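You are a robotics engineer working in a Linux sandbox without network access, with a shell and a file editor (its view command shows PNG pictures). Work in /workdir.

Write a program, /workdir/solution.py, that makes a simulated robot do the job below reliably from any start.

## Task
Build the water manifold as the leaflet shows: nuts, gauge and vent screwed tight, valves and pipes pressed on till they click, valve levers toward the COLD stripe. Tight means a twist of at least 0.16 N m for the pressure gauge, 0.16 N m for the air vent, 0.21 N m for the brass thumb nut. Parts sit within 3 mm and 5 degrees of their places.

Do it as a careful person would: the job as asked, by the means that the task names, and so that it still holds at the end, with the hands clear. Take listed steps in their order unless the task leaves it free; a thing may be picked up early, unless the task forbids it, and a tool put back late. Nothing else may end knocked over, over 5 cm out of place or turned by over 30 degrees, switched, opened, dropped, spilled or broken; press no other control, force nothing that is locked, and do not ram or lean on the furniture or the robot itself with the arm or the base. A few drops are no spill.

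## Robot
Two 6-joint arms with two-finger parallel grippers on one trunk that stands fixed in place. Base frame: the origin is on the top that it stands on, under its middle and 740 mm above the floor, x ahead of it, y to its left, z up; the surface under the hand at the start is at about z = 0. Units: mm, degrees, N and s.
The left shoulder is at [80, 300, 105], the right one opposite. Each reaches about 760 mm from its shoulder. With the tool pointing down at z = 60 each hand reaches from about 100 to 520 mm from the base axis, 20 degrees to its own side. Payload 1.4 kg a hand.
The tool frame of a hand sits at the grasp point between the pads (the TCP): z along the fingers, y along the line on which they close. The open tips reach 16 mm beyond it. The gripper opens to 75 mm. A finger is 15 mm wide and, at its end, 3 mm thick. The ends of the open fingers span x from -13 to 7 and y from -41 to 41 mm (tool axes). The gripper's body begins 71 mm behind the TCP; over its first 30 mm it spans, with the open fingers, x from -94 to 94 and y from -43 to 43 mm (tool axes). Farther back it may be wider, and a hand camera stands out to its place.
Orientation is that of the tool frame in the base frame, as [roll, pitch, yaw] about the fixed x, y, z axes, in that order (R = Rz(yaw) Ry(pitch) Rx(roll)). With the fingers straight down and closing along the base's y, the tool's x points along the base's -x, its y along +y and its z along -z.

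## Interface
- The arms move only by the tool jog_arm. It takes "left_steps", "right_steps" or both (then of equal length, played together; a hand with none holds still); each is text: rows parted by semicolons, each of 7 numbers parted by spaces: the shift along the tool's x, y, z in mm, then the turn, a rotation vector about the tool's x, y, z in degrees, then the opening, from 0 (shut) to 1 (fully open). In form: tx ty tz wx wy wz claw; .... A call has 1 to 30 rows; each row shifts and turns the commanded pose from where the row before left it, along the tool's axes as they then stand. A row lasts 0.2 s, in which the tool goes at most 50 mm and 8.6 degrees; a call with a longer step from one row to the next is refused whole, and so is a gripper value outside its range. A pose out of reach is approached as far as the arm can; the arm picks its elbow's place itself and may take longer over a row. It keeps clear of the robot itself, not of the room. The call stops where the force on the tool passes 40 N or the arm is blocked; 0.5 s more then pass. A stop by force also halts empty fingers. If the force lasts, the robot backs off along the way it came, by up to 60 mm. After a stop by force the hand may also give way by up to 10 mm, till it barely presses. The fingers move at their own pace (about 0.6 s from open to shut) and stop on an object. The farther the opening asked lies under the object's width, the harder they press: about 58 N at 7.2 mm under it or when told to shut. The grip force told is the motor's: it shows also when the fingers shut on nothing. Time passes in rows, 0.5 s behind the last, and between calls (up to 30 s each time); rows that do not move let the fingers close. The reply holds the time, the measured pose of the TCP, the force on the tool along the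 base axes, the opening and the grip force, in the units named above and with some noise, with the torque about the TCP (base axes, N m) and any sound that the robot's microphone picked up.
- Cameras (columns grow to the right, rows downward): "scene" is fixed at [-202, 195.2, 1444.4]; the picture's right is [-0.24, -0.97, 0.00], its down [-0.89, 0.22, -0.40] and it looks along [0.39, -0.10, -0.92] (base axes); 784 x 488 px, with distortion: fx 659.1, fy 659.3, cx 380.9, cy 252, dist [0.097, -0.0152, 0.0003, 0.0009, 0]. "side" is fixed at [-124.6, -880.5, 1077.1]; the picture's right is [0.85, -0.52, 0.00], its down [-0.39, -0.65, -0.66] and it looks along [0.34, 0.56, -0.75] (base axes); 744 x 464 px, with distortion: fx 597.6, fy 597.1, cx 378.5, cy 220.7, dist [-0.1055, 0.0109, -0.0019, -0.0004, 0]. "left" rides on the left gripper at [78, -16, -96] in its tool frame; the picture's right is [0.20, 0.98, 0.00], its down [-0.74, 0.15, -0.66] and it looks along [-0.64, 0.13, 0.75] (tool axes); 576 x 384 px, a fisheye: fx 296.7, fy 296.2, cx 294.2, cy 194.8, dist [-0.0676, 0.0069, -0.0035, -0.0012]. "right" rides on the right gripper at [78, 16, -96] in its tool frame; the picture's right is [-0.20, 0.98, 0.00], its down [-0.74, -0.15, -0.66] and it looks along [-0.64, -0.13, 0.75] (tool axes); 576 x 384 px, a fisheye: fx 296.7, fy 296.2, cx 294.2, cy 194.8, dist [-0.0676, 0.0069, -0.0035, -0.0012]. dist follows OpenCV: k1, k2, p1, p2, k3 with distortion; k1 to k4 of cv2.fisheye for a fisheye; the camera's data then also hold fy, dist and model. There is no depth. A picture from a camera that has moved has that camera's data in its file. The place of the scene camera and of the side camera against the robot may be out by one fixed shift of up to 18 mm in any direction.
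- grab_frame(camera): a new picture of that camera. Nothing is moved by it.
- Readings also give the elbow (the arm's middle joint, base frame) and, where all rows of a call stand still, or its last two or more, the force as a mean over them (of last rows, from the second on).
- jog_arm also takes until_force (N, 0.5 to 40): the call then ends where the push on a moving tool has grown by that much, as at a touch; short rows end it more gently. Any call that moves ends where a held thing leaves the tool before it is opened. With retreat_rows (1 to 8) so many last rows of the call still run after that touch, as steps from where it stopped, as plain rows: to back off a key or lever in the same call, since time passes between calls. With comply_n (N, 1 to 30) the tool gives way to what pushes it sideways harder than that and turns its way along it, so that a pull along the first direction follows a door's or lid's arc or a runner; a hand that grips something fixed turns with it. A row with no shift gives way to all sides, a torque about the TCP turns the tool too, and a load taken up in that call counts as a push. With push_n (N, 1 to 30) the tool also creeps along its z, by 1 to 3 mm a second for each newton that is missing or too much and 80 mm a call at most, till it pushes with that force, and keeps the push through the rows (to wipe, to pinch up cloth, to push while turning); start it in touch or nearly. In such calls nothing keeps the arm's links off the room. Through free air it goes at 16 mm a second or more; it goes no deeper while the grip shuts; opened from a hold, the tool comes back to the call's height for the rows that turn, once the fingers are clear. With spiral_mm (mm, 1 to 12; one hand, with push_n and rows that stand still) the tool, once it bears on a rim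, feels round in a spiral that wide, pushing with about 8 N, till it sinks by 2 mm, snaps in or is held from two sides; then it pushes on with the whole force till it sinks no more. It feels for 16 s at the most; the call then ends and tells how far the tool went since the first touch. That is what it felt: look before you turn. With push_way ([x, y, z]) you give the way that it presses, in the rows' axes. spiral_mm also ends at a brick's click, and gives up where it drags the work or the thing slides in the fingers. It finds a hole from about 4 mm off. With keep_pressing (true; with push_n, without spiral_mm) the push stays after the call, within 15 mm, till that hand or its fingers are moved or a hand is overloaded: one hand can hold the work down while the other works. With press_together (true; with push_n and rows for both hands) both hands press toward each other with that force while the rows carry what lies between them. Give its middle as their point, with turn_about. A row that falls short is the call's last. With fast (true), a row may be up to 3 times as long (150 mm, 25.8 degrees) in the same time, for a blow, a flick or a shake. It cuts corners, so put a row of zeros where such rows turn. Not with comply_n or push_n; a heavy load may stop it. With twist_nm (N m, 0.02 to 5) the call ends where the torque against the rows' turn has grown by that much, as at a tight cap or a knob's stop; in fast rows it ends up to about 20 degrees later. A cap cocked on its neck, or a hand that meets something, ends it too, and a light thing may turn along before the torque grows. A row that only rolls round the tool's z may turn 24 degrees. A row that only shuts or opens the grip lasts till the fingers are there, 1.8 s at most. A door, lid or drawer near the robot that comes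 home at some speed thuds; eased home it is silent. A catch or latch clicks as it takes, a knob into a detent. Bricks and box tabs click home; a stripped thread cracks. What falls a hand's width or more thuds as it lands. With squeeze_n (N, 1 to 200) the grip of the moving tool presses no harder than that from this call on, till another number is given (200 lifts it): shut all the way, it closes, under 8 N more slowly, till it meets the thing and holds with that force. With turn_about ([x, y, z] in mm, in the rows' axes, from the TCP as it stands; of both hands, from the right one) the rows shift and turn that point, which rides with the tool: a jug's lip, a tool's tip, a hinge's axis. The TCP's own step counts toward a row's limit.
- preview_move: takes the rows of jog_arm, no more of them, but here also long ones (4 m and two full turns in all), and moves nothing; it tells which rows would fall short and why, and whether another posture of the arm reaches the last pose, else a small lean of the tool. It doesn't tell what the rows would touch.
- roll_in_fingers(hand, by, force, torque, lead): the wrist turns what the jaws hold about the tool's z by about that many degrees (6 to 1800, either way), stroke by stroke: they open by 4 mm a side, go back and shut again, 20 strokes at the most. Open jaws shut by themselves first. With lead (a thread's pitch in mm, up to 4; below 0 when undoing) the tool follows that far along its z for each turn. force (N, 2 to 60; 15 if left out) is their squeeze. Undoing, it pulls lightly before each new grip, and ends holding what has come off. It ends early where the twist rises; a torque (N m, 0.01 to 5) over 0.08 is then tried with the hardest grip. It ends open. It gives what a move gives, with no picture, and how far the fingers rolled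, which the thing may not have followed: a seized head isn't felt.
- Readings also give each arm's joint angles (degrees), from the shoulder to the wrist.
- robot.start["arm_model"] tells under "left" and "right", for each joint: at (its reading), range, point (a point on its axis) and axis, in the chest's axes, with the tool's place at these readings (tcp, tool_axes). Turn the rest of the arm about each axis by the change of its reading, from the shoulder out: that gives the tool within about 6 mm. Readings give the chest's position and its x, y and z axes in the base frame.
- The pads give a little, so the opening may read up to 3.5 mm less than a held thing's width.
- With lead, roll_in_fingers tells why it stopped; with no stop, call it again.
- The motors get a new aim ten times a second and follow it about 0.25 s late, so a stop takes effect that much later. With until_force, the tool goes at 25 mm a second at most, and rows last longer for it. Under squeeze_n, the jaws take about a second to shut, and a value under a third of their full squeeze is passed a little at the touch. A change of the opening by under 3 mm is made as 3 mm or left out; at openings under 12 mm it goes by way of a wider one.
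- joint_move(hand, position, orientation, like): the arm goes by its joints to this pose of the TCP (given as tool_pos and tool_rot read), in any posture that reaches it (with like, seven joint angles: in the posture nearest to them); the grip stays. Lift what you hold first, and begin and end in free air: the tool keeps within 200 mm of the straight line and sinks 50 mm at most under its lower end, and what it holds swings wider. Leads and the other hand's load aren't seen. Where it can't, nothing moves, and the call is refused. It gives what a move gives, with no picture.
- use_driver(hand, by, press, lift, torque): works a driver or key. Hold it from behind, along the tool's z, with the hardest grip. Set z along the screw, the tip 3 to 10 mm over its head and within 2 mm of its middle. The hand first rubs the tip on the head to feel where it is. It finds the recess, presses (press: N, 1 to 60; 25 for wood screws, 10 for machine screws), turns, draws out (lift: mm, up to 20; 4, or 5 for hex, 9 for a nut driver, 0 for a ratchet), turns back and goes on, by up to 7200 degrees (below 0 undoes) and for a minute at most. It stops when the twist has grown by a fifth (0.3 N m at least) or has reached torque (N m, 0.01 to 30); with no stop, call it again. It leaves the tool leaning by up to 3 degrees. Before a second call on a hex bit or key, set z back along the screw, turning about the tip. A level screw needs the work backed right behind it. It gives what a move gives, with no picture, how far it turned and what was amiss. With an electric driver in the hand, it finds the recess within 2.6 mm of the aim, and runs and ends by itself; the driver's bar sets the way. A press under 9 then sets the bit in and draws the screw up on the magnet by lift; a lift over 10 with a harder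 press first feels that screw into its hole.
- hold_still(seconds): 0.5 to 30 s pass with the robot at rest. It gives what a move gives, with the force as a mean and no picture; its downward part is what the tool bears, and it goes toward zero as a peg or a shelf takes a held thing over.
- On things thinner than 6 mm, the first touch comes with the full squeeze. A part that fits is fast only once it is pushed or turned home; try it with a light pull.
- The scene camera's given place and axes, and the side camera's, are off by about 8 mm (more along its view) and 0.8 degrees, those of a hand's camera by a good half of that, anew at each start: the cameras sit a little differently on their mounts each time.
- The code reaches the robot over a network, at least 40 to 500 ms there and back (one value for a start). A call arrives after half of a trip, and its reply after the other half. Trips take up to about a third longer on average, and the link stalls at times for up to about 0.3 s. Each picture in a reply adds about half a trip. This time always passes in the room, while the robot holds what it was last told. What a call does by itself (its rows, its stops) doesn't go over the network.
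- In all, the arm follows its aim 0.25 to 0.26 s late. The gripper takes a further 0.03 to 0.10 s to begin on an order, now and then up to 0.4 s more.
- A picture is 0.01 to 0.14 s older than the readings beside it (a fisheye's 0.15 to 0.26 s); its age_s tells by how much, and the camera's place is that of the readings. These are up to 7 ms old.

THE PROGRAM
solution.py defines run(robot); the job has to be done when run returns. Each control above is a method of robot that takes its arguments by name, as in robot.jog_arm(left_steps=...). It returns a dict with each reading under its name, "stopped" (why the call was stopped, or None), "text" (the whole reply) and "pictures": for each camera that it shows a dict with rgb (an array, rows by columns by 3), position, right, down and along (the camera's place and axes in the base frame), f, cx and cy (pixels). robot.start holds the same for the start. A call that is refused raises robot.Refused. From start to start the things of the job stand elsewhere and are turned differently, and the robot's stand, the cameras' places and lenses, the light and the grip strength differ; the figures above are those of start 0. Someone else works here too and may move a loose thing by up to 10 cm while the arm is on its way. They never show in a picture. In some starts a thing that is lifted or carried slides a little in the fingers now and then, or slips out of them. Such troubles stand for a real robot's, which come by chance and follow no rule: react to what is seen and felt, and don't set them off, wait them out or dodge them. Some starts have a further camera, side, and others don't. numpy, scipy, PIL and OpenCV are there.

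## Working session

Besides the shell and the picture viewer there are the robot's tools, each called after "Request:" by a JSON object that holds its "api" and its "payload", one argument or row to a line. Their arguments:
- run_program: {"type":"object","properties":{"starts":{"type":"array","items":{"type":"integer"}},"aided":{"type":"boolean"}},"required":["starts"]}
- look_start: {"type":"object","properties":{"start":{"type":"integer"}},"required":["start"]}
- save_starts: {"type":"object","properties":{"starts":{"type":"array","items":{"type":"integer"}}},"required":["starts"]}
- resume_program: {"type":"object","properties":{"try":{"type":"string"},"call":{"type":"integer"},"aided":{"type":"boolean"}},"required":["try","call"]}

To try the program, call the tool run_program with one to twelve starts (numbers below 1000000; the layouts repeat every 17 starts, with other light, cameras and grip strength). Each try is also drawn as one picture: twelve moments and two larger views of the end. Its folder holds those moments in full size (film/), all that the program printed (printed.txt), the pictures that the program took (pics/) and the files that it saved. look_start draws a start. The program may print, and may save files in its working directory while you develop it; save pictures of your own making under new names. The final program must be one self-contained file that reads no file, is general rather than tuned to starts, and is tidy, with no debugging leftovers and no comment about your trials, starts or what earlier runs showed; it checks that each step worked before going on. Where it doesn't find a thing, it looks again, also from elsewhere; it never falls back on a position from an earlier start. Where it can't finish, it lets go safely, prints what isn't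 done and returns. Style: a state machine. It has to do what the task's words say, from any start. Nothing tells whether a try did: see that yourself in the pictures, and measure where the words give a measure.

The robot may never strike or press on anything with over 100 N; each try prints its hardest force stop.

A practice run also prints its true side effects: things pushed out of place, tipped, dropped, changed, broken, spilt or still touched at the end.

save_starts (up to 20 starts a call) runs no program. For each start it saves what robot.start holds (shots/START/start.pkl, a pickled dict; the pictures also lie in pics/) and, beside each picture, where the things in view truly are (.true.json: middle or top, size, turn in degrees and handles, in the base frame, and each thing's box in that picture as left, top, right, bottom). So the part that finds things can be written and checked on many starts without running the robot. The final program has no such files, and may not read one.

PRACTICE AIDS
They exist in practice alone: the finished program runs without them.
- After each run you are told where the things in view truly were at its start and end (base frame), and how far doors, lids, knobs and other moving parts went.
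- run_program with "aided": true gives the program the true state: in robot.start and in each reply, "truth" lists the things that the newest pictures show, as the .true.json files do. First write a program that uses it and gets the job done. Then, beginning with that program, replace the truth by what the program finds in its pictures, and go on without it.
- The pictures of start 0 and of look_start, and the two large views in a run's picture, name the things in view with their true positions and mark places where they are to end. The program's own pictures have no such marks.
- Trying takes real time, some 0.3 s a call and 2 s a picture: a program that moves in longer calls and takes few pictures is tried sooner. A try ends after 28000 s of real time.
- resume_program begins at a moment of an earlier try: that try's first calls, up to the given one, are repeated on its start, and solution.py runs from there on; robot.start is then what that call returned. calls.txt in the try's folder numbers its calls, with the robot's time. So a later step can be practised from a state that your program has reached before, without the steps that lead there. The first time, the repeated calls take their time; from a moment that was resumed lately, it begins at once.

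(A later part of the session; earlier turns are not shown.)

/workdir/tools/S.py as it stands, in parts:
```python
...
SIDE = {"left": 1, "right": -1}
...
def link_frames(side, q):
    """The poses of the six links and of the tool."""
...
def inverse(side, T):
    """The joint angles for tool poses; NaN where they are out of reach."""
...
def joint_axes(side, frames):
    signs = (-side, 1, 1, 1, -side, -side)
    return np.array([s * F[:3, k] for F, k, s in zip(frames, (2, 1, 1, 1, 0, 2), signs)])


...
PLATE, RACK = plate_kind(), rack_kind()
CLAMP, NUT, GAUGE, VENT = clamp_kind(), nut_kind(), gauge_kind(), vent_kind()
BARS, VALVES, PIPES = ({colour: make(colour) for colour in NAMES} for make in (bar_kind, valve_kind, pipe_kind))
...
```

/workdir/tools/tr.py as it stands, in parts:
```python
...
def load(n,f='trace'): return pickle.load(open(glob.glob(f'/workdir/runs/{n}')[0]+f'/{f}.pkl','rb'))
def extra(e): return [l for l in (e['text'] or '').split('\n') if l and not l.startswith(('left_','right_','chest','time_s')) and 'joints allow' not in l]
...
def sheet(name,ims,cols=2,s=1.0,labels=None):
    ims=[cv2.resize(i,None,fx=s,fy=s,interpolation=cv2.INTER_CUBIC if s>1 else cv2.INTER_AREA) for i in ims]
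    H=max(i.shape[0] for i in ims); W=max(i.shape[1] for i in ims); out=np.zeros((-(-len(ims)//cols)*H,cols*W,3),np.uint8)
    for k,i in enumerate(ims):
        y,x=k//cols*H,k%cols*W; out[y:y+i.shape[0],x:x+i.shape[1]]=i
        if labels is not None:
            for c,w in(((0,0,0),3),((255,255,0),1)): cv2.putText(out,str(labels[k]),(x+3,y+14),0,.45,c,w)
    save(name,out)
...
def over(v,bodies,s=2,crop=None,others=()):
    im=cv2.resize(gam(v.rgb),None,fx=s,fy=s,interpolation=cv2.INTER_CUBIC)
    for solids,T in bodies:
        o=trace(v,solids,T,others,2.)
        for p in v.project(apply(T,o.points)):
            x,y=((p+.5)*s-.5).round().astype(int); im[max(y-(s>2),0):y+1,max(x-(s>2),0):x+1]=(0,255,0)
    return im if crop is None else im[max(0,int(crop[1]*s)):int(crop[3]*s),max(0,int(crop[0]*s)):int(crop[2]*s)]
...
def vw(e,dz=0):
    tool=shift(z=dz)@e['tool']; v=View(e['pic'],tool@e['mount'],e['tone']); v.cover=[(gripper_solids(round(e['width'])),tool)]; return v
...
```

Request:
{"api": "run_program", "payload": {
  "starts": [0,1,13],
  "aided": true
}}

```text
start 0: the program ran to its end; ended at 477 s after 274 calls; force stops 0; side effects: none; picture: runs/011_start0/film.png
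truly, at the start (base frame, mm): manifold backplate middle [319.0, 36.0, 34.0], turned -92.0 degrees; red banded manifold bar middle [351.0, 292.0, 27.0], turned 1.0 degrees; blue banded manifold bar middle [465.0, 353.0, 27.0], turned -3.0 degrees; clamp bar middle [350.0, 573.0, 10.0], turned -142.0 degrees; clamp bar middle [462.0, 120.0, 6.0], turned -22.0 degrees; brass thumb nut middle [609.0, 419.0, 7.0], turned -86.0 degrees; brass thumb nut middle [497.0, 91.0, 7.0], turned 31.0 degrees; pressure gauge middle [318.0, -234.0, 18.0], turned -51.0 degrees; air vent middle [337.0, -370.0, 15.0], turned 118.0 degrees; red shutoff valve middle [484.0, 1.0, 11.0], turned 99.0 degrees; red shutoff valve middle [498.0, -78.0, 11.0], turned 36.0 degrees; red shutoff valve middle [543.0, -433.0, 11.0], turned 8.0 degrees; blue shutoff valve middle [246.0, -237.0, 11.0], turned 174.0 degrees; blue shutoff valve middle [137.0, -49.0, 11.0], turned -108.0 degrees; blue shutoff valve middle [254.0, -477.0, 11.0], turned 13.0 degrees; red pipe tail middle [439.0, -195.0, 48.0], turned -90.0 degrees
truly, at the end (base frame, mm): manifold backplate middle [432.0, 119.0, 34.0], turned -114.0 degrees; red banded manifold bar middle [462.0, 95.0, 41.0], turned -115.0 degrees; blue banded manifold bar middle [394.0, 126.0, 41.0], turned -114.0 degrees; clamp bar middle [384.0, 13.0, 61.0], turned 66.0 degrees; clamp bar middle [484.0, 235.0, 48.0], turned -114.0 degrees; brass thumb nut middle [609.0, 419.0, 7.0], turned -86.0 degrees; brass thumb nut middle [518.0, 87.0, 7.0], turned 9.0 degrees; pressure gauge middle [280.0, -45.0, 18.0], turned -22.0 degrees; air vent middle [348.0, -47.0, 28.0], turned 95.0 degrees; red shutoff valve middle [490.0, 0.0, 11.0], turned 103.0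 degrees; red shutoff valve middle [498.0, -78.0, 11.0], turned 36.0 degrees; red shutoff valve middle [543.0, -433.0, 11.0], turned 8.0 degrees; blue shutoff valve middle [246.0, -237.0, 11.0], turned 174.0 degrees; blue shutoff valve middle [281.0, 93.0, 11.0], turned 38.0 degrees; blue shutoff valve middle [254.0, -477.0, 11.0], turned 13.0 degrees; red pipe tail middle [439.0, -195.0, 48.0], turned -90.0 degrees
65] vent right grip 28 tilt 0.0 cpu 0.6
[275]  hover 1.1 width 29.1 F [-1.   0.  -2.6] held 0.77 108 grasp change [ 0.2  0.2  0.2 -0.1 -0.5  0.3]
[284]  down None [-0.5 -1.4 -0.4  0.1 -0.2 -0.4] tilt 0.0 [-0.3 -0.9  5.5]
[286] vent right grip 23 tilt 35.0 cpu 0.5
[297]  hover 2.0 width 28.5 F [-0.4  0.  -2.8] held 0.69 119 grasp change [ 0.5  0.2 -0.2 -0.   2.  -0.2]
[310]  down None [ 0.9 -0.6 -0.3  0.2 -0.1 -0.1] tilt 57.0 [-1.3 -0.7  5.9]
[312] vent right grip 12 tilt 0.0 cpu 0.0
[324]  hover 3.4 width 29.1 F [-0.2 -1.2 -2.3] held 0.71 124 grasp change [-0.3  0.1 -0.3  0.2  0.4 -0. ]
[335]  offer held 0.77 [ 0.4  0.  -0.3  0.  -0.5  0. ] plate 0.02 [-2.   0.7 -0.  -0.  -0.   0.2] miss [ 0.2 -1.2 -1.7] droop [ 0.23 -0.28 -0.2   0.28 -0.09  0.04] tilt 0.0
[338]  push [  1.   -0.5 -13.6  -0.2   0.   -0.1] [0.8 0.  0.3] []
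[357]  roll [ -4.6  -1.5 -26.1] 9.9 ['fingers rolled: 40.0', 'strokes: 1', 'stopped: the grip shut on nothing']
[360]  truth air vent [185.8  -9.2  28. ] 95.0 0 [0.0, 55.0]
[365] blue valve look 1.8027423570557164
[365] blue valve left grip 71 tilt 0.0 cpu 0.7
[383]  hover 2.1 width 37.2 F [ 1.   0.1 -3.6] held 0.56 169 grasp change [-0.6 -0.2 -1.5  0.1  0.4 -0.4]
[390]  down None [-2.1  0.5  0.5  0.1 -0.3  0.3] tilt 1.0 [-1.5  2.   7.6]
[393] blue valve left grip 68 tilt 35.0 cpu 0.0
[403]  hover 3.0 width 37.2 F [-0.3  0.9 -3.3] held 0.69 187 grasp change [ 3.5  0.  -0.7  0.7  1.  -0.4]
[417]  offer held 0.58 [ 0.1  0.1  0.  -0.  -0.7  0.1] plate 0.02 [ 0.4  1.8  0.2 -0.   0.   0.1] miss [ 0.4  1.  -1.5] droop [ 0.04 -0.26 -0.25  0.28 -0.22  0.04] tilt 55.0
[419]  push 6 [-1.2  0.6 -3.8 -0.1  0.5 -0.1] [ 1.1 -0.5  0.6] []
[421]  push 15 [ -0.5   1.7 -47.7  -0.    0.2  -0.1] [2.7 2.2 4.7] []
[423]  push 30 [ 16.9   3.2 -50.9  -1.2  -6.    1.3] [-0.7  4.8 25.3] []
[427]  truth blue shutoff valve [  71.2 -130.3   28. ] 91.0 180 [0.0, 56.0]
[437] blue pipe look None
[437] blue pipe right grip 9 tilt 30.0 cpu 0.3
[452]  hover 1.4 width 14.6 F [-0.7 -0.5 -1.5] held 0.85 101 grasp change [-0.8  0.  -0.8  0.2 -0.6 -0.1]
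[461]  offer held 0.81 [-0.1  0.1  0.  -0.   0.1 -0. ] plate 0.02 [ 1.1  0.3 -0.1 -0.   0.  -0.1] miss [-0.  -0.3 -2.3] droop [0. 0. 0. 0. 0. 0.] tilt 29.0
[463]  push 6 [ -1.   -0.1 -16.   -0.5   1.6   0. ] [2.  3.1 1.2] []
[465]  push 15 [ 28.1   7.5 -31.2   1.1  -5.6   0.4] [2.2 4.5 5. ] []
[467]  push 30 [ 14.7  -2.3 -84.9  -0.9  -2.9  -0.3] [1.  2.8 5.3] []
[471]  truth red pipe tail [284.  134.1  48. ] -90.0 0 [8.0, 88.0]

start 1: the program ran to its end; ended at 399 s after 220 calls; force stops 0; side effects: none; picture: runs/011_start1/film.png
truly, at the start (base frame, mm): manifold backplate middle [301.0, 95.0, 34.0], turned -89.0 degrees; red banded manifold bar middle [435.0, 344.0, 27.0], turned -1.0 degrees; blue banded manifold bar middle [462.0, 414.0, 27.0], turned 0.0 degrees; clamp bar middle [422.0, 560.0, 17.0], turned 136.0 degrees; clamp bar middle [481.0, 234.0, 6.0], turned 163.0 degrees; brass thumb nut middle [301.0, 599.0, 7.0], turned -146.0 degrees; brass thumb nut middle [653.0, 512.0, 7.0], turned 95.0 degrees; pressure gauge middle [191.0, -301.0, 18.0], turned 116.0 degrees; air vent middle [485.0, -205.0, 23.0], turned 152.0 degrees; red shutoff valve middle [205.0, -146.0, 11.0], turned -115.0 degrees; red shutoff valve middle [138.0, 111.0, 11.0], turned 69.0 degrees; red shutoff valve middle [578.0, -236.0, 11.0], turned -101.0 degrees; blue shutoff valve middle [471.0, 63.0, 11.0], turned -53.0 degrees; blue shutoff valve middle [478.0, -73.0, 11.0], turned -90.0 degrees; blue shutoff valve middle [504.0, -4.0, 11.0], turned 95.0 degrees; red pipe tail middle [439.0, -145.0, 48.0], turned -90.0 degrees
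truly, at the end (base frame, mm): manifold backplate middle [301.0, 95.0, 34.0], turned -89.0 degrees; red banded manifold bar middle [339.0, 86.0, 41.0], turned -89.0 degrees; blue banded manifold bar middle [264.0, 86.0, 41.0], turned -89.0 degrees; clamp bar middle [330.0, -20.0, 53.0], turned -110.0 degrees; clamp bar middle [299.0, 224.0, 48.0], turned -89.0 degrees; brass thumb nut middle [301.0, 599.0, 7.0], turned -146.0 degrees; brass thumb nut middle [653.0, 512.0, 7.0], turned 95.0 degrees; pressure gauge middle [191.0, -301.0, 18.0], turned 116.0 degrees; air vent middle [503.0, -214.0, 15.0], turned -9.0 degrees; red shutoff valve middle [205.0, -146.0, 11.0], turned -115.0 degrees; red shutoff valve middle [138.0, 111.0, 11.0], turned 69.0 degrees; red shutoff valve middle [578.0, -237.0, 11.0], turned -101.0 degrees; blue shutoff valve middle [260.0, 184.0, 76.0], turned 29.0 degrees; blue shutoff valve middle [478.0, -73.0, 11.0], turned -90.0 degrees; blue shutoff valve middle [504.0, -4.0, 11.0], turned 95.0 degrees; red pipe tail middle [427.0, -143.0, 48.0], turned -93.0 degrees
hover 3.1 width 37.2 F [ 0.7  0.4 -2.4] held 0.71 208 grasp change [ 0.4 -0.2 -0.2  0.2  0.4  0.8]
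[287]  offer held 0.64 [-0.1  0.   0.   0.1 -0.1 -0. ] plate 0.58 [ 1.9 -0.3  1.3  0.1 -0.1  0.3] miss [-0.2  0.8 -0.7] droop [ 0.16  0.09 -0.21 -0.16 -0.12  0.11] tilt 55.0
[290]  push 6 [-1.1  0.4 16.4 -0.2  0.5  0. ] [2.4 2.4 7.2] []
[292]  push 15 [ 0.3 -1.2  0.2 -0.8  0.   0.1] [0.4 1.6 0.5] []
[294]  push 30 [ 1.8 -2.5 -4.1 -2.  -2.1  2.4] [ 0.1 15.7 27.5] []
[298]  truth blue shutoff valve [-82.8 -44.6  76. ] 91.0 180 [48.0, 104.0]
[308] blue pipe look 0.7342446381665169
[308] blue pipe left grip 9 tilt 30.0 cpu 0.3
[328]  hover 3.2 width 14.6 F [-1.2 -0.3 -2.4] held 0.76 87 grasp change [-1.   0.  -3.1 -0.1  0.4  0.1]
[341]  offer held 0.78 [ 0.8 -0.1 -0.8 -0.1  1.3  0. ] plate 0.59 [-0.3  0.2  0.5  0.2  0.3  0.4] miss [-2.4 -4.8  3.5] droop [-3.11  1.42 -9.16  6.83 -2.74  0.45] tilt 32.0
[343]  push 6 [ 3.9 -3.9 16.9  0.7 -1.5 -1. ] [-1.1  1.3  5.9] []
[345]  push 15 [11.9 -0.  14.4  1.4 -4.5 -0.7] [-3.4  1.4 14.3] []
[348]  push 30 [15.   1.1 10.3  1.5 -7.1 -0.6] [-11.1   5.6  30.1] []
[352]  truth red pipe tail [240.2 122.8  48. ] -93.0 0 [8.0, 88.0]
[364] blue valve look 1.0078096935113727
[364] SETBACK no grip
[370] blue pipe look 8.954888143415522
[370] blue pipe right grip 9 tilt 30.0 cpu 0.1
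[382]  hover 0.8 width 15.1 F [ 0.3 -0.9 -2.7] held 0.8 110 grasp change [-0.5 -0.1  0.8  0.2 -0.9 -0.1]
[390]  offer held 0.77 [-0.3 -0.   0.3 -0.1  0.3  0.1] plate 0.44 [-0.8  0.2  0.2 -0.   0.1 -0.1] miss [ 0.  -0.5 -1.8] droop [0. 0. 0. 0. 0. 0.] tilt 29.0
[392]  push 6 [ -1.    0.2 -13.5   0.    1.3   0. ] [2.  3.8 2.8] []
[395]  push 15 [  1.6   0.8 -19.    0.2  -1.7   0.1] [0.6 0.7 9.2] []
[397]  push 30 [  9.7   1.2 -21.2   0.5  -5.9  -0. ] [-3.2 -7.9 21. ] []
ide(lifted(hand.tool, lift), 10)
    ~~~~~~~~~~^^^^^^^^^^^^^^^^^^^^^^^^^^^^^
  File "solution.py", line 1052, in glide
    return self.play(poses if distance < 48 and angle < 8 else [start, *poses], **options)
           ~~~~~~~~~^^^^^^^^^^^^^^^^^^^^^^^^^^^^^^^^^^^^^^^^^^^^^^^^^^^^^^^^^^^^^^^^^^^^^^
  File "solution.py", line 999, in play
    self.note(self.robot.jog_arm(**steps, **options))
              ~~~~~~~~~~~~~~~~~~^^^^^^^^^^^^^^^^^^^^
           ~~~~~~~~~~~~^^
Refused: row 1 steps farther than a row can; nothing moved

start 13: the program ran to its end; ended at 376 s after 234 calls; force stops 1, the hardest at 40 N; side effects: none; picture: runs/011_start13/film.png
truly, at the start (base frame, mm): manifold backplate middle [235.0, 14.0, 34.0], turned -52.0 degrees; red banded manifold bar middle [427.0, 252.0, 27.0], turned -3.0 degrees; blue banded manifold bar middle [427.0, 318.0, 27.0], turned -2.0 degrees; clamp bar middle [440.0, 472.0, 6.0], turned -108.0 degrees; clamp bar middle [311.0, 501.0, 15.0], turned -40.0 degrees; brass thumb nut middle [579.0, 417.0, 7.0], turned -70.0 degrees; brass thumb nut middle [461.0, 184.0, 7.0], turned 148.0 degrees; pressure gauge middle [193.0, -268.0, 18.0], turned -92.0 degrees; air vent middle [569.0, -257.0, 15.0], turned 75.0 degrees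; red shutoff valve middle [259.0, -336.0, 11.0], turned -82.0 degrees; red shutoff valve middle [592.0, -510.0, 11.0], turned -65.0 degrees; red shutoff valve middle [458.0, -98.0, 11.0], turned 177.0 degrees; blue shutoff valve middle [490.0, 36.0, 11.0], turned 115.0 degrees; blue shutoff valve middle [213.0, -455.0, 11.0], turned -53.0 degrees; blue shutoff valve middle [278.0, -219.0, 11.0], turned -65.0 degrees; red pipe tail middle [399.0, -227.0, 48.0], turned -80.0 degrees
truly, at the end (base frame, mm): manifold backplate middle [235.0, 14.0, 34.0], turned -52.0 degrees; red banded manifold bar middle [269.0, 31.0, 41.0], turned -52.0 degrees; blue banded manifold bar middle [211.0, -17.0, 41.0], turned -52.0 degrees; clamp bar middle [314.0, -86.0, 49.0], turned -52.0 degrees; clamp bar middle [156.0, 115.0, 48.0], turned -51.0 degrees; brass thumb nut middle [579.0, 417.0, 7.0], turned -70.0 degrees; brass thumb nut middle [461.0, 184.0, 7.0], turned 148.0 degrees; pressure gauge middle [193.0, -268.0, 18.0], turned -92.0 degrees; air vent middle [569.0, -257.0, 15.0], turned 75.0 degrees; red shutoff valve middle [128.0, -135.0, 11.0], turned -89.0 degrees; red shutoff valve middle [592.0, -510.0, 11.0], turned -65.0 degrees; red shutoff valve middle [207.0, 101.0, 77.0], turned -52.0 degrees; blue shutoff valve middle [490.0, 36.0, 11.0], turned 115.0 degrees; blue shutoff valve middle [213.0, -455.0, 11.0], turned -53.0 degrees; blue shutoff valve middle [278.0, -219.0, 11.0], turned -68.0 degrees; red pipe tail middle [198.0, 60.0, 50.0], turned 130.0 degrees
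[224] red valve right grip 122 tilt 35.0 cpu 0.0
[234]  hover 3.0 width 37.1 F [-0.9  0.2 -2.3] held 0.62 207 grasp change [ 0.   0.1 -1.  -0.4 -0.1 -0.4]
[242]  offer held 0.56 [ 0.3 -0.2 -0.3  0.1  0.7  0.1] plate 0.52 [ 0.4 -0.2  1.3  0.1  0.1 -0.1] miss [0.5 0.3 2. ] droop [0. 0. 0. 0. 0. 0.] tilt 57.0
[245]  push 6 [-0.3 -0.3 16.5 -0.6  0.2 -0.3] [3.9 1.  5. ] []
[247]  push 15 [-2.3 -1.1  4.3 -0.6  1.8 -0.8] [ 4.6 -1.3  8.7] []
[249]  push 30 [-7.9 -2.1 -1.8 -1.6  6.7 -2.2] [ 3.5 -8.3 17.2] []
[252]  truth red shutoff valve [-85.   30.9  77. ] -53.0 0 [49.0, 105.0]
[258] red pipe look 1.955123467538608
[258] red pipe right grip 8 tilt 20.0 cpu 0.1
[274]  hover 2.2 width 14.8 F [ 0.6 -1.  -1.8] held 0.82 116 grasp change [-1.6 -0.2 -1.5  0.4 -0.3 -0.2]
[286]  offer held 0.85 [ 0.1  0.1 -0.1 -0.5  0.8  0.2] plate 0.41 [-1.6  0.6  0.5  0.1 -0.1  0. ] miss [-12.8  -8.7 -15.1] droop [ -3.41   3.17 -15.02   8.72  -5.26   0.68] tilt 21.0
[288]  push 6 [-16.4   7.1   7.   -0.8   3.4   1.2] [ 1.2 -0.6 11.8] []
[290]  push 15 [-16.1   7.1   6.1  -0.7   2.2   1.3] [-0.2 -1.5 15.9] []
[292]  push 30 [-12.9   6.    3.4  -0.7  -1.4   1.1] [-2.6 -5.4 25.4] []
[296]  truth red pipe tail [-59.   -0.8  50. ] 131.0 90 [39.0, 61.0]
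[302] red valve look 3.024244902301148
[302] red valve right grip 106 tilt 0.0 cpu 0.7
[316]  hover 2.0 width 37.4 F [ 0.2  0.3 -1.6] held 0.51 145 grasp change [-0.3 -0.  -0.7  0.5 -0.1  1.3]
[323]  down None [-1.2  7.2 -6.5 -0.2  0.5 -1.3] tilt 1.0 [ 5.6  0.3 22.6]
[326] red valve right grip 122 tilt 35.0 cpu 0.6
[327] SETBACK the right arm was stopped: stopped in row 3 (right hand): the force on the tool passed its limit at 40 N (the readings are from after the stop); the commanded pose is now the measured one
[334] red pipe look None
[334] red pipe right grip 8 tilt 20.0 cpu 0.2
[351]  hover 14.3 width 14.8 F [-0.7  0.1 -1.9] held 0.77 97 grasp change [-2.  -0.   1.1  0.8 -1.  -0.2]
[362]  offer held 0.88 [-0.3 -0.1  0.4 -0.4  0.2  0.2] plate 0.39 [-0.7  1.   1.   0.1 -0.1 -0.1] miss [-1.2  0.2 -1.4] droop [-0.36  0.65 -1.62  1.41 -0.5  -0.08] tilt 19.0
[364]  push 6 [-1.3  0.3 -9.9 -0.5  1.2 -0.1] [0.8 2.3 1.3] ['stops so far: 1, the hardest at 40 N']
[366]  push 15 [ -0.9   0.4 -19.6  -0.1  -1.1  -0. ] [ 0.7  0.7 12.4] ['stops so far: 1, the hardest at 40 N']
[369]  push 30 [  0.1   0.6 -21.5   0.4  -3.9  -0.1] [-2.6 -4.8 24.2] ['stops so far: 1, the hardest at 40 N']
[372]  truth red pipe tail [-59.   -0.8  50. ] 130.0 90 [39.0, 61.0]
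```

```bash
cd /workdir/runs && head -42 011_start0/printed.txt | cut -c1-200; echo; grep -v hover 011_start1/printed.txt | sed -n 3,24p | cut -c1-200; echo; grep -v hover 011_start13/printed.txt | sed -n 3,26p | cut -c1-200
```

```text
[24] left True [0.86, 0.78, 0.84, 0.79, 0.89] [318.45  36.79 -92.6 ]
[46] right True [0.84, 0.85, 0.85, 0.88, 0.96] [319.39  36.03 -92.49]
[55] red bar look 0.38016333765229493
[55] red bar left grip 3 tilt 0.0 cpu 0.2
[68]  hover None width 25.7 F [ 0.5  0.  -7.1] held 0.61 523 grasp change [-0.9 -0.2 -1.9  0.1  0.   0.1]
[80]  offer held 0.62 [-0.1  0.1  0.1 -0.3 -0.1  0.1] plate 0.92 [ 1.6 -0.3 -1.   0.2  0.  -0.1] miss [-2.4  0.8 -4.5] droop [ 0.07 -0.55 -1.35  1.2   0.63  0.15] tilt 0.0
[82]  laid None [-0.8  0.2  2.   0.   0.5  0.1] [ 4.5 -3.8  2.9]
[86]  truth red banded manifold bar [ 9.7 36.4 41. ] -92.0 0 [14.0, 68.0]
[91] blue bar look 1.5367626248012103
[91] blue bar left grip 3 tilt 0.0 cpu 0.2
[104]  hover None width 25.7 F [-2.3  0.2 -6. ] held 0.62 513 grasp change [-0.2 -0.2 -1.3 -0.4 -0.1 -0.2]
[116]  offer held 0.57 [-0.1  0.1  0.  -0.  -0.2  0.1] plate 0.75 [-0.7  1.5 -0.1  0.1  0.1  0.2] miss [-1.1 -0.6 -0.6] droop [-0.03 -0.64 -0.9   0.97  0.54  0.04] tilt 0.0
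[118]  laid None [ 1.  -0.9  0.9 -0.1 -0.3 -0.1] [ 1.9 -1.4  0.4]
[122]  truth blue banded manifold bar [  8.3 -37.7  41. ] -92.0 0 [14.0, 68.0]
[127] clamp look 0.7338624361659734
[127] clamp left grip 18 tilt 10.0 cpu 0.1
[145]  hover 0.9 width 21.1 F [-0.5  0.7 -1.2] held 0.78 139 grasp change [ 0.   0.4  1.4 -1.  -1.9  0.6]
[154]  offer held 0.84 [ 0.1  0.2  0.6 -0.4 -0.6  0.3] plate 0.61 [ 0.6 -1.8 -0.3 -0.1 -0.1 -0.4] miss [ 0.8  0.8 -0.3] droop [ 0.1   0.3  -0.38  0.21  0.05  0.12] tilt 8.0
[156]  laid None [-1.5 -0.2  0.6  0.1  0.2  0.1] [1.3 0.5 3.8]
[160]  truth clamp bar [-128.1   -0.5   48. ] -92.0 0 [42.0, 54.0]
[164] clamp look 6.209053594458682
[164] clamp left grip 5 tilt 20.0 cpu 0.3
[176]  hover 5.1 width 22.0 F [ 0.2  0.3 -2.2] held 0.62 105 grasp change [-1.2  0.9 -3.1 -1.3  1.6  1.5]
[190]  offer held 0.62 [ 1.   0.  -0.4 -0.1 -0.1 -0. ] plate 0.6 [-1.5  0.3  0.8 -0.3  0.2  0.3] miss [-0.9 -0.3  1.8] droop [-0.02  0.52 -1.02  0.54  0.07 -0.03] tilt 21.0
[192]  laid None [ 0.5 -0.  22.4  1.4 -1.5 -0.2] [-2.2  1.6  8.8]
[195]  truth clamp bar [128.3  -5.5  71. ] 86.0 24 [40.0, 101.0]
[201] nut look 21.77680753252186
[201] SETBACK no grip
[212] gauge look None
[212] gauge right grip 12 tilt 0.0 cpu 0.2
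[222]  hover None width 39.1 F [ 0.4 -0.4 -1.3] held 0.56 127 grasp change [ 0.3  0.  -0.3  0.2  0.5  0.1]
[232]  offer held 0.7 [ 0.1  0.1 -0.2 -0.2 -0.   0.1] plate 0.01 [ 2.   3.4  0.7 -0.   0.1 -0.3] miss [ 0.4  0.6 -0.3] droop [ 0.01  0.26 -0.52  0.3  -0.09  0.07] tilt 0.0
[234]  push [  0.3   0.6 -12.6  -0.   -0.2   0. ] [1.7 0.9 0.7] []
[256]  roll [ -0.3   2.4 -25.5] 0.0 ['fingers rolled: 50.0', 'strokes: 1', 'stopped: the grip shut on nothing']
[260]  truth pressure gauge [211.6 -72.2  18. ] -22.0 0 [0.0, 35.0]
[265] vent look 2.359095162096036
[265] vent right grip 28 tilt 0.0 cpu 0.6
[275]  hover 1.1 width 29.1 F [-1.   0.  -2.6] held 0.77 108 grasp change [ 0.2  0.2  0.2 -0.1 -0.5  0.3]
[284]  down None [-0.5 -1.4 -0.4  0.1 -0.2 -0.4] tilt 0.0 [-0.3 -0.9  5.5]
[286] vent right grip 23 tilt 35.0 cpu 0.5
[297]  hover 2.0 width 28.5 F [-0.4  0.  -2.8] held 0.69 119 grasp change [ 0.5  0.2 -0.2 -0.   2.  -0.2]
[310]  down None [ 0.9 -0.6 -0.3  0.2 -0.1 -0.1] tilt 57.0 [-1.3 -0.7  5.9]

[63] red bar look 0.1931656011025995
[63] red bar left grip 3 tilt 0.0 cpu 0.2
[93]  offer held 0.64 [ 0.2  0.   4.7 -0.3 -0.5 -0.2] plate 0.93 [ 1.3 -0.3 -0.5  0.2 -0.  -0.2] miss [-0.9 -0.8 -1.8] droop [ 0.01 -0.61 -0.82  0.8   0.72 -0.15] tilt 1.0
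[95]  laid None [-0.3  1.   2.5  0.2  0.4  0.2] [0.1 0.9 0.9]
[99]  truth red banded manifold bar [ 9.6 36.8 41. ] -89.0 0 [14.0, 68.0]
[105] blue bar look 1.1599757367393557
[105] blue bar left grip 3 tilt 0.0 cpu 0.1
[134]  offer held 0.58 [ 0.4 -0.1  3.7 -0.1 -0.4 -0. ] plate 0.73 [ 0.9  0.6  0.9 -0.1 -0.1 -0.1] miss [-1.1 -0.2 -3. ] droop [ 0.03 -0.64 -0.8   0.94  0.65 -0.09] tilt 1.0
[136]  laid None [ 0.2 -0.2  0.7 -0.1 -0.1  0.2] [ 3.  -1.3  0.3]
[140]  truth blue banded manifold bar [ 10.3 -38.2  41. ] -89.0 0 [14.0, 68.0]
[146] clamp look 2.2594901760168473
[146] clamp left grip 3 tilt 0.0 cpu 0.1
[169]  offer held 0.94 [-0.   0.1  0.5 -0.3 -0.4  0. ] plate 0.62 [ 0.  -1.4  0.8  0.1  0.3  0.2] miss [0.7 0.9 0.2] droop [ 0.05  0.32 -0.21 -0.03  0.02  0.04] tilt 1.0
[171]  laid None [-0.1  0.6 -0.5 -0.1  0.2 -0. ] [1.  0.5 2. ]
[176]  truth clamp bar [-128.1   -1.8   48. ] -89.0 0 [42.0, 54.0]
[181] clamp look 2.7862861007919633
[181] clamp left grip 4 tilt 9.0 cpu 0.1
[208]  offer held 0.39 [ 2.4 -0.3  2.2  0.1  1.1 -1.3] plate 0.66 [-0.5  0.2  1.2 -0.   0.3  0.3] miss [-0.1 -0.5  2.7] droop [ 0.1   0.36  0.63 -0.61  0.22  0.14] tilt 9.0
[210]  laid None [-0.   0.4 30.1  1.7 -2.2  0.1] [ 1.8 -0.5 17.6]
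[214]  truth clamp bar [116.3  18.   68. ] -115.0 126 [37.0, 99.0]
[219] blue valve look 1.886961387936229
[219] blue valve left grip 125 tilt 0.0 cpu 0.8

[56] red bar look 1.4007756225141124
[56] red bar left grip 3 tilt 0.0 cpu 0.2
[81]  offer held 0.6 [-0.1  0.   0.1 -0.1 -0.1  0. ] plate 0.92 [ 0.5 -0.4 -0.6  0.1  0.  -0.1] miss [-0.7  0.4 -2.3] droop [ 0.05 -0.86 -0.58  1.12  0.02  0.04] tilt 0.0
[83]  laid None [-0.4  0.1  1.6  0.1 -0.  -0. ] [ 4.5 -4.2  1.5]
[87]  truth red banded manifold bar [ 8.9 37.4 41. ] -52.0 0 [14.0, 68.0]
[92] blue bar look 1.676938128416245
[92] blue bar left grip 3 tilt 0.0 cpu 0.2
[116]  offer held 0.59 [-0.1 -0.1  0.   0.  -0.  -0. ] plate 0.73 [ 0.6  0.2  0.2  0.2  0.  -0. ] miss [-1.   0.  -1.1] droop [-0.07 -0.68 -0.83  1.24 -0.18 -0.13] tilt 0.0
[118]  laid None [ 0.3 -0.5  1.   0.  -0.  -0.1] [-0.9 -0.7  0. ]
[123]  truth blue banded manifold bar [  9.7 -38.   41. ] -52.0 0 [14.0, 68.0]
[128] clamp look 2.376239787677778
[128] clamp left grip 3 tilt 6.0 cpu 0.1
[146]  offer held 0.94 [ 1.1 -0.1 -0.4  0.2 -0.4 -0. ] plate 0.61 [-0.3 -1.9  0.   0.2  0.6 -0.1] miss [ 0.1 -0.1 -2. ] droop [0. 0. 0. 0. 0. 0.] tilt 2.0
[148]  laid None [-0.7  1.  -1.6  0.2  0.3  0.1] [0.6 0.2 4.9]
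[152]  truth clamp bar [-128.1   -1.5   48. ] -52.0 0 [42.0, 54.0]
[157] clamp look 2.3025819654365436
[157] clamp left grip 9 tilt 10.0 cpu 0.1
[179]  offer held 0.81 [ 0.1 -0.1 -0.1  0.1  0.3  0.3] plate 0.66 [0.4 0.7 0.9 0.  0.3 0. ] miss [-0.1  0.1 -0.1] droop [ 0.01  0.13 -0.54  0.38 -0.03  0.02] tilt 10.0
[181]  laid None [-0.8  0.5  2.5  0.2  0.1  0.2] [ 6.6 -6.1  3.9]
[185]  truth clamp bar [127.6  -0.7  49. ] -52.0 5 [42.0, 56.0]
[196] red valve look 1.7093797005405227
[196] red valve right grip 88 tilt 0.0 cpu 0.8
[221]  down None [-1.4 -1.7 -0.3  0.   0.1 -0.7] tilt 1.0 [-1.3 -1.   7.4]
[224] red valve right grip 122 tilt 35.0 cpu 0.0
```

View /workdir/runs/011_start0/film.png

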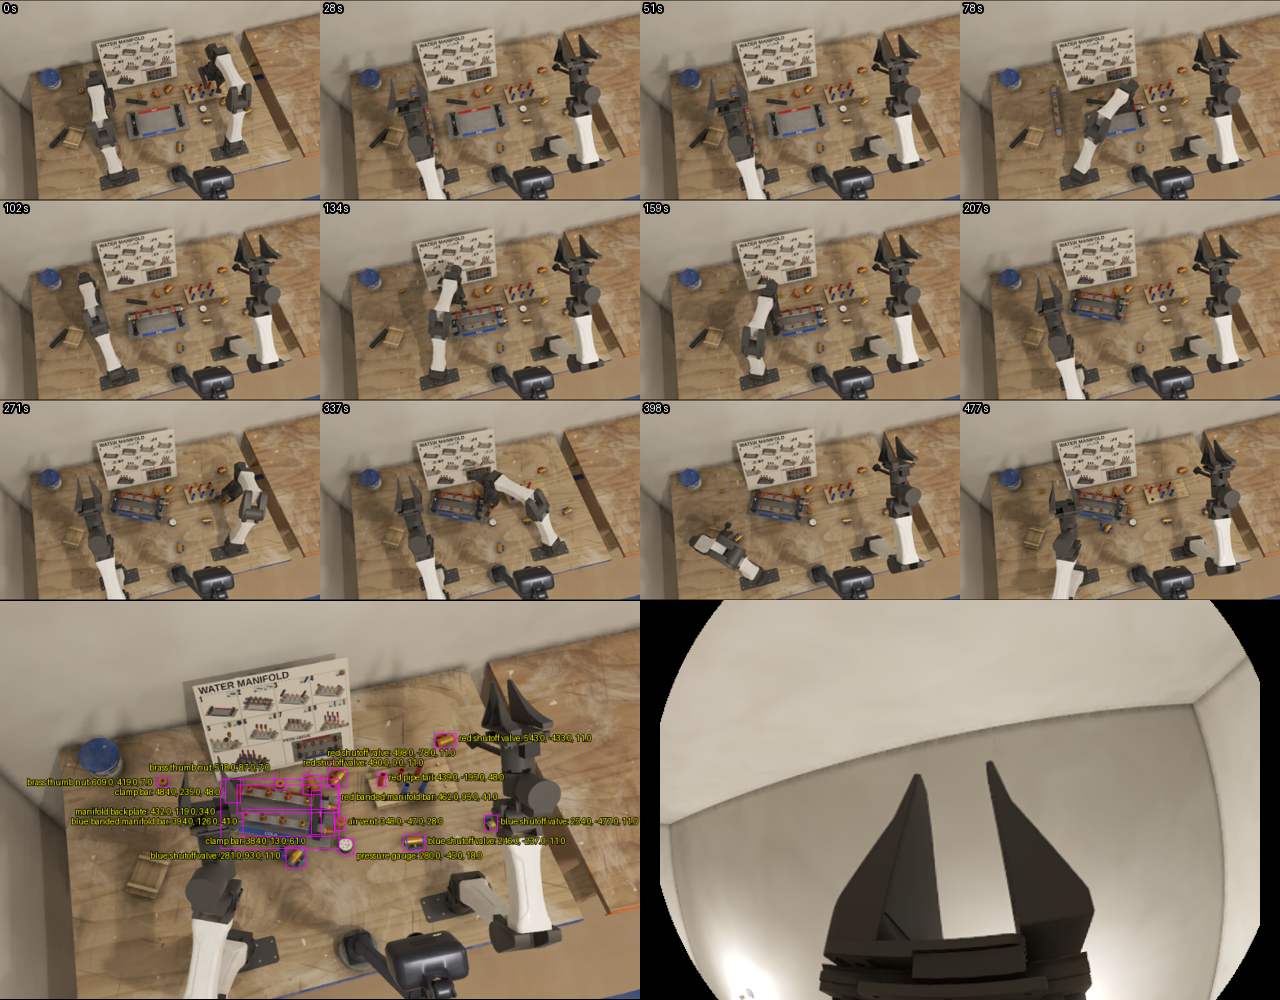

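```bash
cd /workdir/tools && cat > t8.py <<'E'
from tr import *
import sys
T=load(sys.argv[1]); a,b=map(float,sys.argv[2:4])
for e in T:
    if a<=e['t']<=b: print(f"{e['t']:.1f} {e['hand'][0]}",e['tool'][:3,3].round(1),'lag',(np.array(e['r']['tool_pos'])-e['aim'][:3,3]).round(1),'F',e['r']['wrist_force'],'w',e['r']['grip_width'],e['r']['finger_force'],*extra(e))
E
python t8.py 011_start0 186 204; cat > t9.py <<'E'
from tr import *
import sys
K={k.name:k for k in [PLATE,RACK,CLAMP,NUT,GAUGE,VENT,*BARS.values(),*VALVES.values(),*PIPES.values()]}
ims=[];lab=[]
for spec in sys.argv[2:]:
    run,a,b=spec.split(':'); L=load(run,'log')
    for e in L:
        if 'tool' in e and float(a)<=e['t']<=float(b):
            v=vw(e); bodies=[(K[n].solids if n in K else PLATE.solids,T) for n,T,s,c in e['bodies'][-2:]]
            ims.append(over(v,bodies,1.5,(100,60,476,384))); lab.append(f"{e['t']:.0f} {e['tag']} "+' '.join(f'{s:.2f}' for n,T,s,c in e['bodies'][-2:]))
sheet('a',ims,int(sys.argv[1]),1,lab)
E
python t9.py 3 011_start0:170:201 011_start1:200:215
```

```text
187.2 l [310.  -91.   87.3] lag [-0.2  1.7  5.4] F [-1.1, 2.0, 1.2] w 21.7 57.9
189.6 l [310.4 -91.7  89. ] lag [-0.8  1.1  7.2] F [0.3, -0.6, 0.9] w 21.7 58.4
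191.6 l [311.  -91.5  80.4] lag [-0.2  1.  29.4] F [-2.2, 1.6, 8.8] w 21.7 58.5
192.5 l [310.9 -91.2  55.3] lag [-0.5  1.1  4.6] F [1.5, -2.0, 1.1] w 35.6 0.2
193.9 l [310.1 -90.2  84.2] lag [ 0.   1.7 -2.7] F [-1.3, 4.2, -1.8] w 35.6 0.1
195.0 l [309.9 -89.9  84.2] lag [-0.2  2.  -2.7] F [-1.8, 2.6, -1.7] w 35.6 0.1
200.1 l [467.1  75.8  90.2] lag [-1.9 -1.9 18.7] F [-7.9, 4.4, 4.2] w 34.4 0.1
201.2 l [467.2  76.1  90.3] lag [-1.9 -1.9 18.8] F [-5.9, 1.8, 4.8] w 34.4 0.1
```

View /workdir/v/a.png

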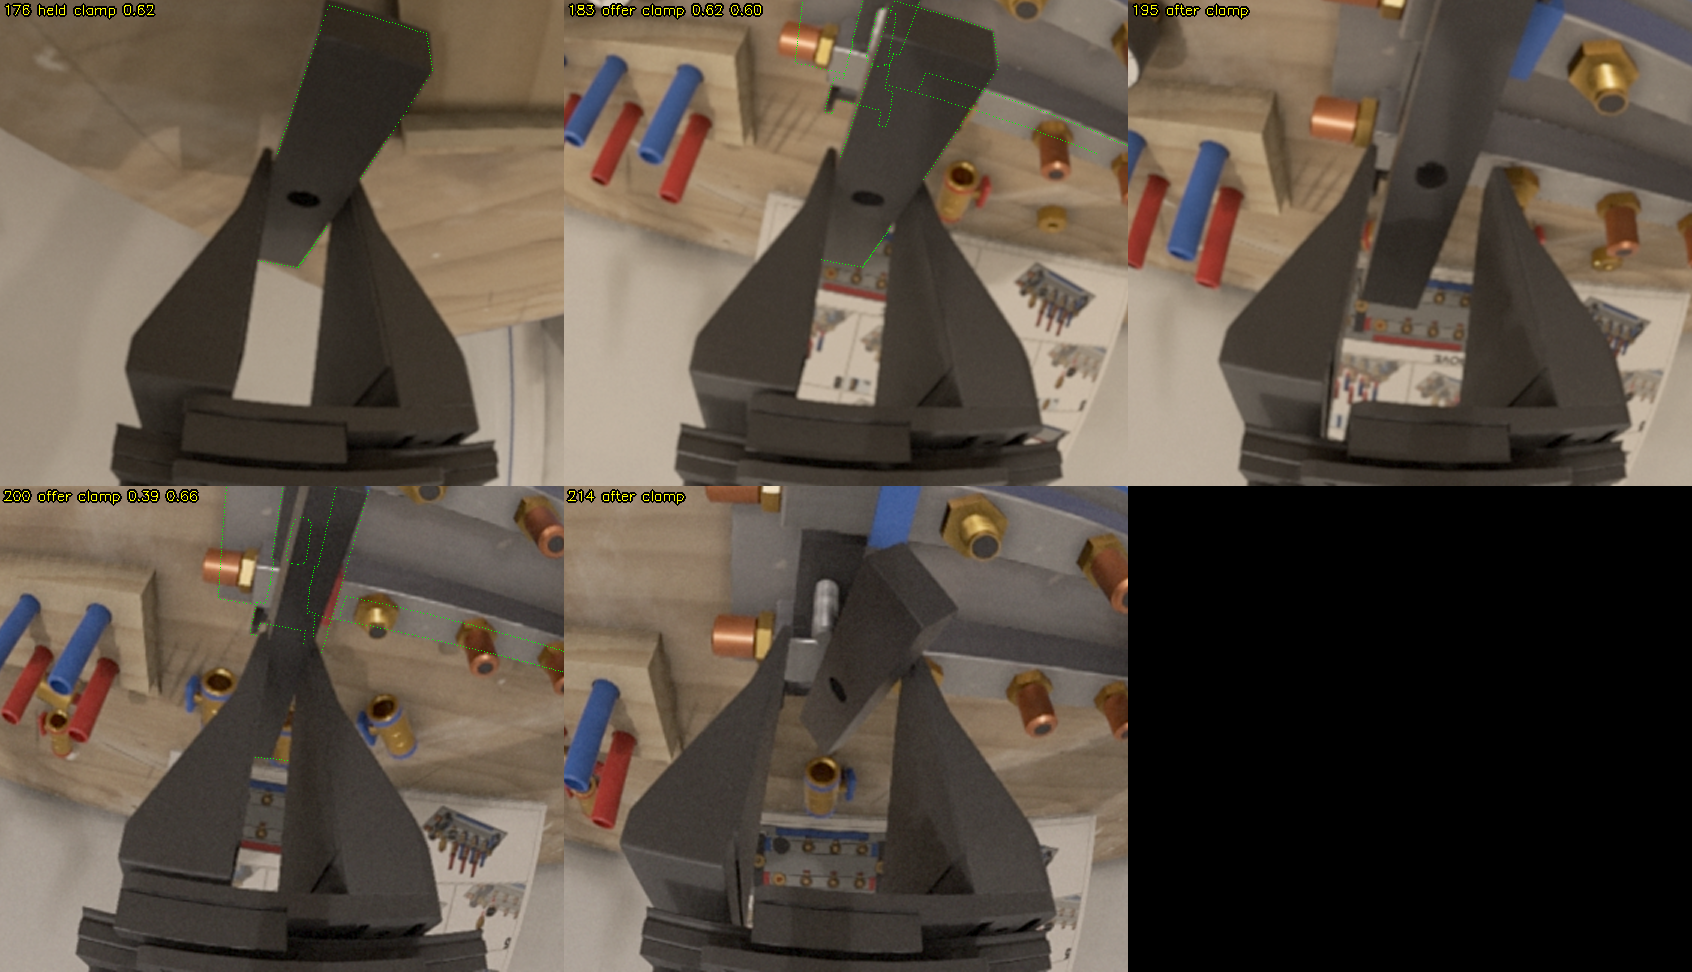

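```bash
cd /workdir/tools && python - <<'E'
from tr import *
T=load('011_start1')
for e in T:
    if 291<=e['t']<=293: print(e['text']); print(e['r'].keys())
for run in ('011_start0','011_start1','011_start13'):
    for e in load(run):
        x=[l for l in extra(e) if 'stops so far' not in l]
        if x: print(run,e['t'],x)
E
python t8.py 011_start1 286 299; python t8.py 011_start13 241 253;  python t8.py 011_start13 278 293; sed -n 1,12p ../runs/011_start13/calls.txt | cut -c1-200
```

```text
time_s: 292.0
left_tool_pos: [254.0, 183.0, 85.6]
left_tool_rot: [-175.7, 54.7, 80.0]
left_wrist_force: [0.4, 1.6, 0.5]
left_mean force: [2.01, 3.85, 9.61]
left_moment: [-0.05, 0.08, 0.02]
left_grip_width: 37.2
left_finger_force: 57.2
left_joint angles: [2.8, -2.6, 0.0, 125.0, 74.6, 37.0, -107.9]
left_elbow: [68.0, 300.0, 368.9]
right_tool_pos: [310.3, -299.9, 633.9]
right_tool_rot: [0.1, 44.9, -0.4]
right_wrist_force: [0.8, 0.0, 0.3]
right_mean force: [0.03, -0.11, 0.09]
right_moment: [0.02, 0.03, 0.03]
right_grip_width: 75.0
right_finger_force: 0.1
right_joint angles: [0.8, -35.4, 0.0, 95.3, -15.1, 91.0, -0.9]
right_elbow: [-73.1, -302.0, 320.0]
left joints allow a turn about the tool's z of: [10.0, -240.0]
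chest position: [0.0, -0.1, 105.0]
chest axes: [[1.0, 0.0, 0.0], [0.0, 1.0, 0.0], [0.0, 0.0, 1.0]]
dict_keys(['tool_pos', 'tool_rot', 'wrist_force', 'mean force', 'moment', 'grip_width', 'finger_force', 'joint angles', 'elbow', "joints allow a turn about the tool's z of"])
011_start0 256.1 ['fingers rolled: 50.0', 'strokes: 1', 'stopped: the grip shut on nothing']
011_start0 357.1 ['fingers rolled: 40.0', 'strokes: 1', 'stopped: the grip shut on nothing']
011_start0 468.5 ["right hand out of reach, approached as far as the arm can: row 1 (row 1: the arm can't take that pose from this posture; short by 0.0 mm and 4.0 degrees)"]
011_start1 349.0 ['heard: thud']
011_start13 250.0 ['heard: snap']
011_start13 327.4 ['stopped in row 3 (right hand): the force on the tool passed its limit at 40 N (the readings are from after the stop); the commanded pose is now the measured one']
287.2 l [257.2 185.2 109. ] lag [0.6 1.6 3.1] F [0.3, 0.5, 0.0] w 37.2 57.6
289.6 l [257.9 185.1 103.6] lag [ 1.4  1.8 -2.3] F [2.4, 2.4, 7.2] w 37.2 57.1
292.0 l [256.7 184.   87.5] lag [  0.4   1.1 -18.5] F [0.4, 1.6, 0.5] w 37.2 57.2
294.3 l [255.9 183.8  82.9] lag [ -0.5   0.9 -23.2] F [0.1, 15.7, 27.5] w 37.2 56.2
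295.5 l [257.5 183.2  54.1] lag [  0.9  -1.4 -28.9] F [0.2, 0.3, 1.9] w 52.1 0.0
297.1 l [262.6 181.8  56.3] lag [ -1.3  -2.7 -37.3] F [0.3, 1.3, -2.1] w 52.1 0.1
298.4 l [262.6 181.8  56.3] lag [ -1.3  -2.7 -37.3] F [0.4, 2.1, -1.6] w 52.1 0.0
242.5 r [214.5  94.3 112.8] lag [2.1 0.9 8.3] F [0.5, 0.1, 0.9] w 37.1 56.0
244.7 r [213.9  94.1 104.8] lag [2.3 0.5 0.3] F [3.9, 1.0, 5.0] w 37.1 56.1
246.8 r [212.6  94.4  92.4] lag [  2.    0.7 -12.2] F [4.6, -1.3, 8.7] w 37.1 56.5
249.0 r [210.7  96.   85.6] lag [  0.1   2.8 -19.1] F [3.5, -8.3, 17.2] w 37.1 55.7
250.0 r [209.   94.2  68.3] lag [ -3.5  -1.4 -17.3] F [-1.9, -0.7, 17.4] w 52.3 0.0 heard: snap
251.4 r [207.7  94.4  69. ] lag [ -6.4  -3.4 -50. ] F [-5.3, -4.3, 3.6] w 52.3 0.0
252.5 r [207.7  94.4  68.9] lag [ -6.3  -3.4 -50.1] F [-5.8, -3.7, 2.4] w 52.3 0.1
278.5 r [203.3  84.6 162.7] lag [ -9.2   8.  -59.5] F [-1.5, -2.8, -2.9] w 14.4 55.7
280.8 r [200.6  87.9 152.8] lag [ -9.   -0.9 -27.2] F [-2.3, -6.7, 9.0] w 14.4 56.3
283.2 r [199.4  96.5 153.3] lag [-13.9  -3.6 -35.7] F [-1.3, -3.5, 8.8] w 14.4 56.2
285.6 r [200.5  99.  154.4] lag [-17.4  -7.  -43.4] F [-2.3, -6.6, 3.9] w 14.4 56.1
287.8 r [201.1  98.9 154.2] lag [-17.4  -6.9 -43.6] F [1.2, -0.6, 11.8] w 14.4 56.1
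289.9 r [200.8  98.  153.5] lag [-17.3  -7.9 -44.4] F [-0.2, -1.5, 15.9] w 14.4 56.2
292.1 r [201.5  97.  150.9] lag [-16.3  -8.7 -47.1] F [-2.6, -5.4, 25.4] w 14.4 56.3
1 3.0 s jog_arm
2 6.1 s jog_arm
3 9.7 s jog_arm
4 10.8 s hold_still
5 10.9 s grab_frame
6 13.0 s jog_arm
7 14.1 s hold_still
8 14.2 s grab_frame
9 16.2 s jog_arm
10 17.3 s hold_still
11 17.4 s grab_frame
12 19.5 s jog_arm
```

```bash
cd /workdir/tools && cat > t10.py <<'E'
from tr import *
X=[];Y=[]
for run,tmax in (('011_start0',232),('011_start1',287),('011_start13',242),('010_start36',1e9)):
    for e in load(run):
        if e['t']>tmax or e['stopped']: continue
        s=SIDE[e['hand']]; q=e['q']; F=link_frames(s,q); ax=joint_axes(s,F); p=np.array([f[:3,3] for f in F[:6]]); tcp=F[-1][:3,3]
        w=np.array(e['r']['wrist_force']); m=np.array(e['r']['moment'])
        tau=(np.cross(ax,(tcp-p)/1000)@w)+ax@m
        X.append(np.radians(q-inverse(s,e['aim']))); Y.append(tau)
X=np.array(X);Y=np.array(Y)
for j in range(6):
    for lo,hi in ((0,.7),(.7,1.5),(1.5,30)):
        k=(np.abs(np.degrees(X[:,j]))>lo)&(np.abs(np.degrees(X[:,j]))<hi)
        if k.sum()>1:
            kp=X[k,j]@Y[k,j]/(X[k,j]@X[k,j]); print(j+1,(lo,hi),k.sum(),'kp',kp.round(1),'res',(Y[k,j]-kp*X[k,j]).std().round(3),end=' | ')
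    print()
k=np.argsort(-np.abs(X[:,3]))[:8]
print(np.c_[np.degrees(X[k]),Y[k]])
E
python t10.py
```

```text
1 (0, 0.7) 470 kp 25.1 res 0.329 | 1 (0.7, 1.5) 14 kp 5.8 res 0.293 | 
2 (0, 0.7) 297 kp 15.9 res 0.679 | 2 (0.7, 1.5) 168 kp 24.4 res 0.721 | 2 (1.5, 30) 19 kp 57.9 res 0.925 | 
3 (0, 0.7) 346 kp 70.2 res 0.747 | 3 (0.7, 1.5) 113 kp 58.3 res 0.683 | 3 (1.5, 30) 25 kp 57.3 res 0.98 | 
4 (0, 0.7) 330 kp -20.1 res 0.627 | 4 (0.7, 1.5) 125 kp -11.4 res 0.501 | 4 (1.5, 30) 29 kp 1.6 res 0.494 | 
5 (0, 0.7) 444 kp -1.8 res 0.149 | 5 (0.7, 1.5) 39 kp 2.0 res 0.193 | 
6 (0, 0.7) 437 kp 4.7 res 0.111 | 6 (0.7, 1.5) 47 kp 1.1 res 0.096 | 
[[-0.33 -4.21 -3.19  3.57 -0.43 -0.45 -0.45 -6.83 -4.8  -0.38  0.02 -0.01]
 [ 0.42 -1.93 -1.14  2.47 -1.   -0.97  0.26 -1.92 -1.66  0.17 -0.16 -0.37]
 [-0.31  1.24  2.11 -2.12 -0.55 -0.54 -0.23  2.8   2.39  0.66  0.02  0.01]
 [-0.11  1.76  2.   -2.11 -0.14 -0.09 -0.26  2.36  1.6  -0.12  0.05 -0.03]
 [ 0.33 -1.57 -0.94  2.07  0.11  0.46  0.29 -1.88 -1.75  0.05  0.13 -0.06]
 [-0.28  1.28  1.99 -2.04 -0.54 -0.61 -0.17  2.46  1.77  0.23 -0.04 -0.04]
 [-0.73  0.06 -1.14  2.03 -0.71  0.73 -0.01 -0.53 -1.03 -0.53 -0.    0.01]
 [ 0.3  -1.36 -0.88  2.02 -0.14  0.17  0.33 -1.01 -0.61  0.26 -0.18 -0.18]]
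```

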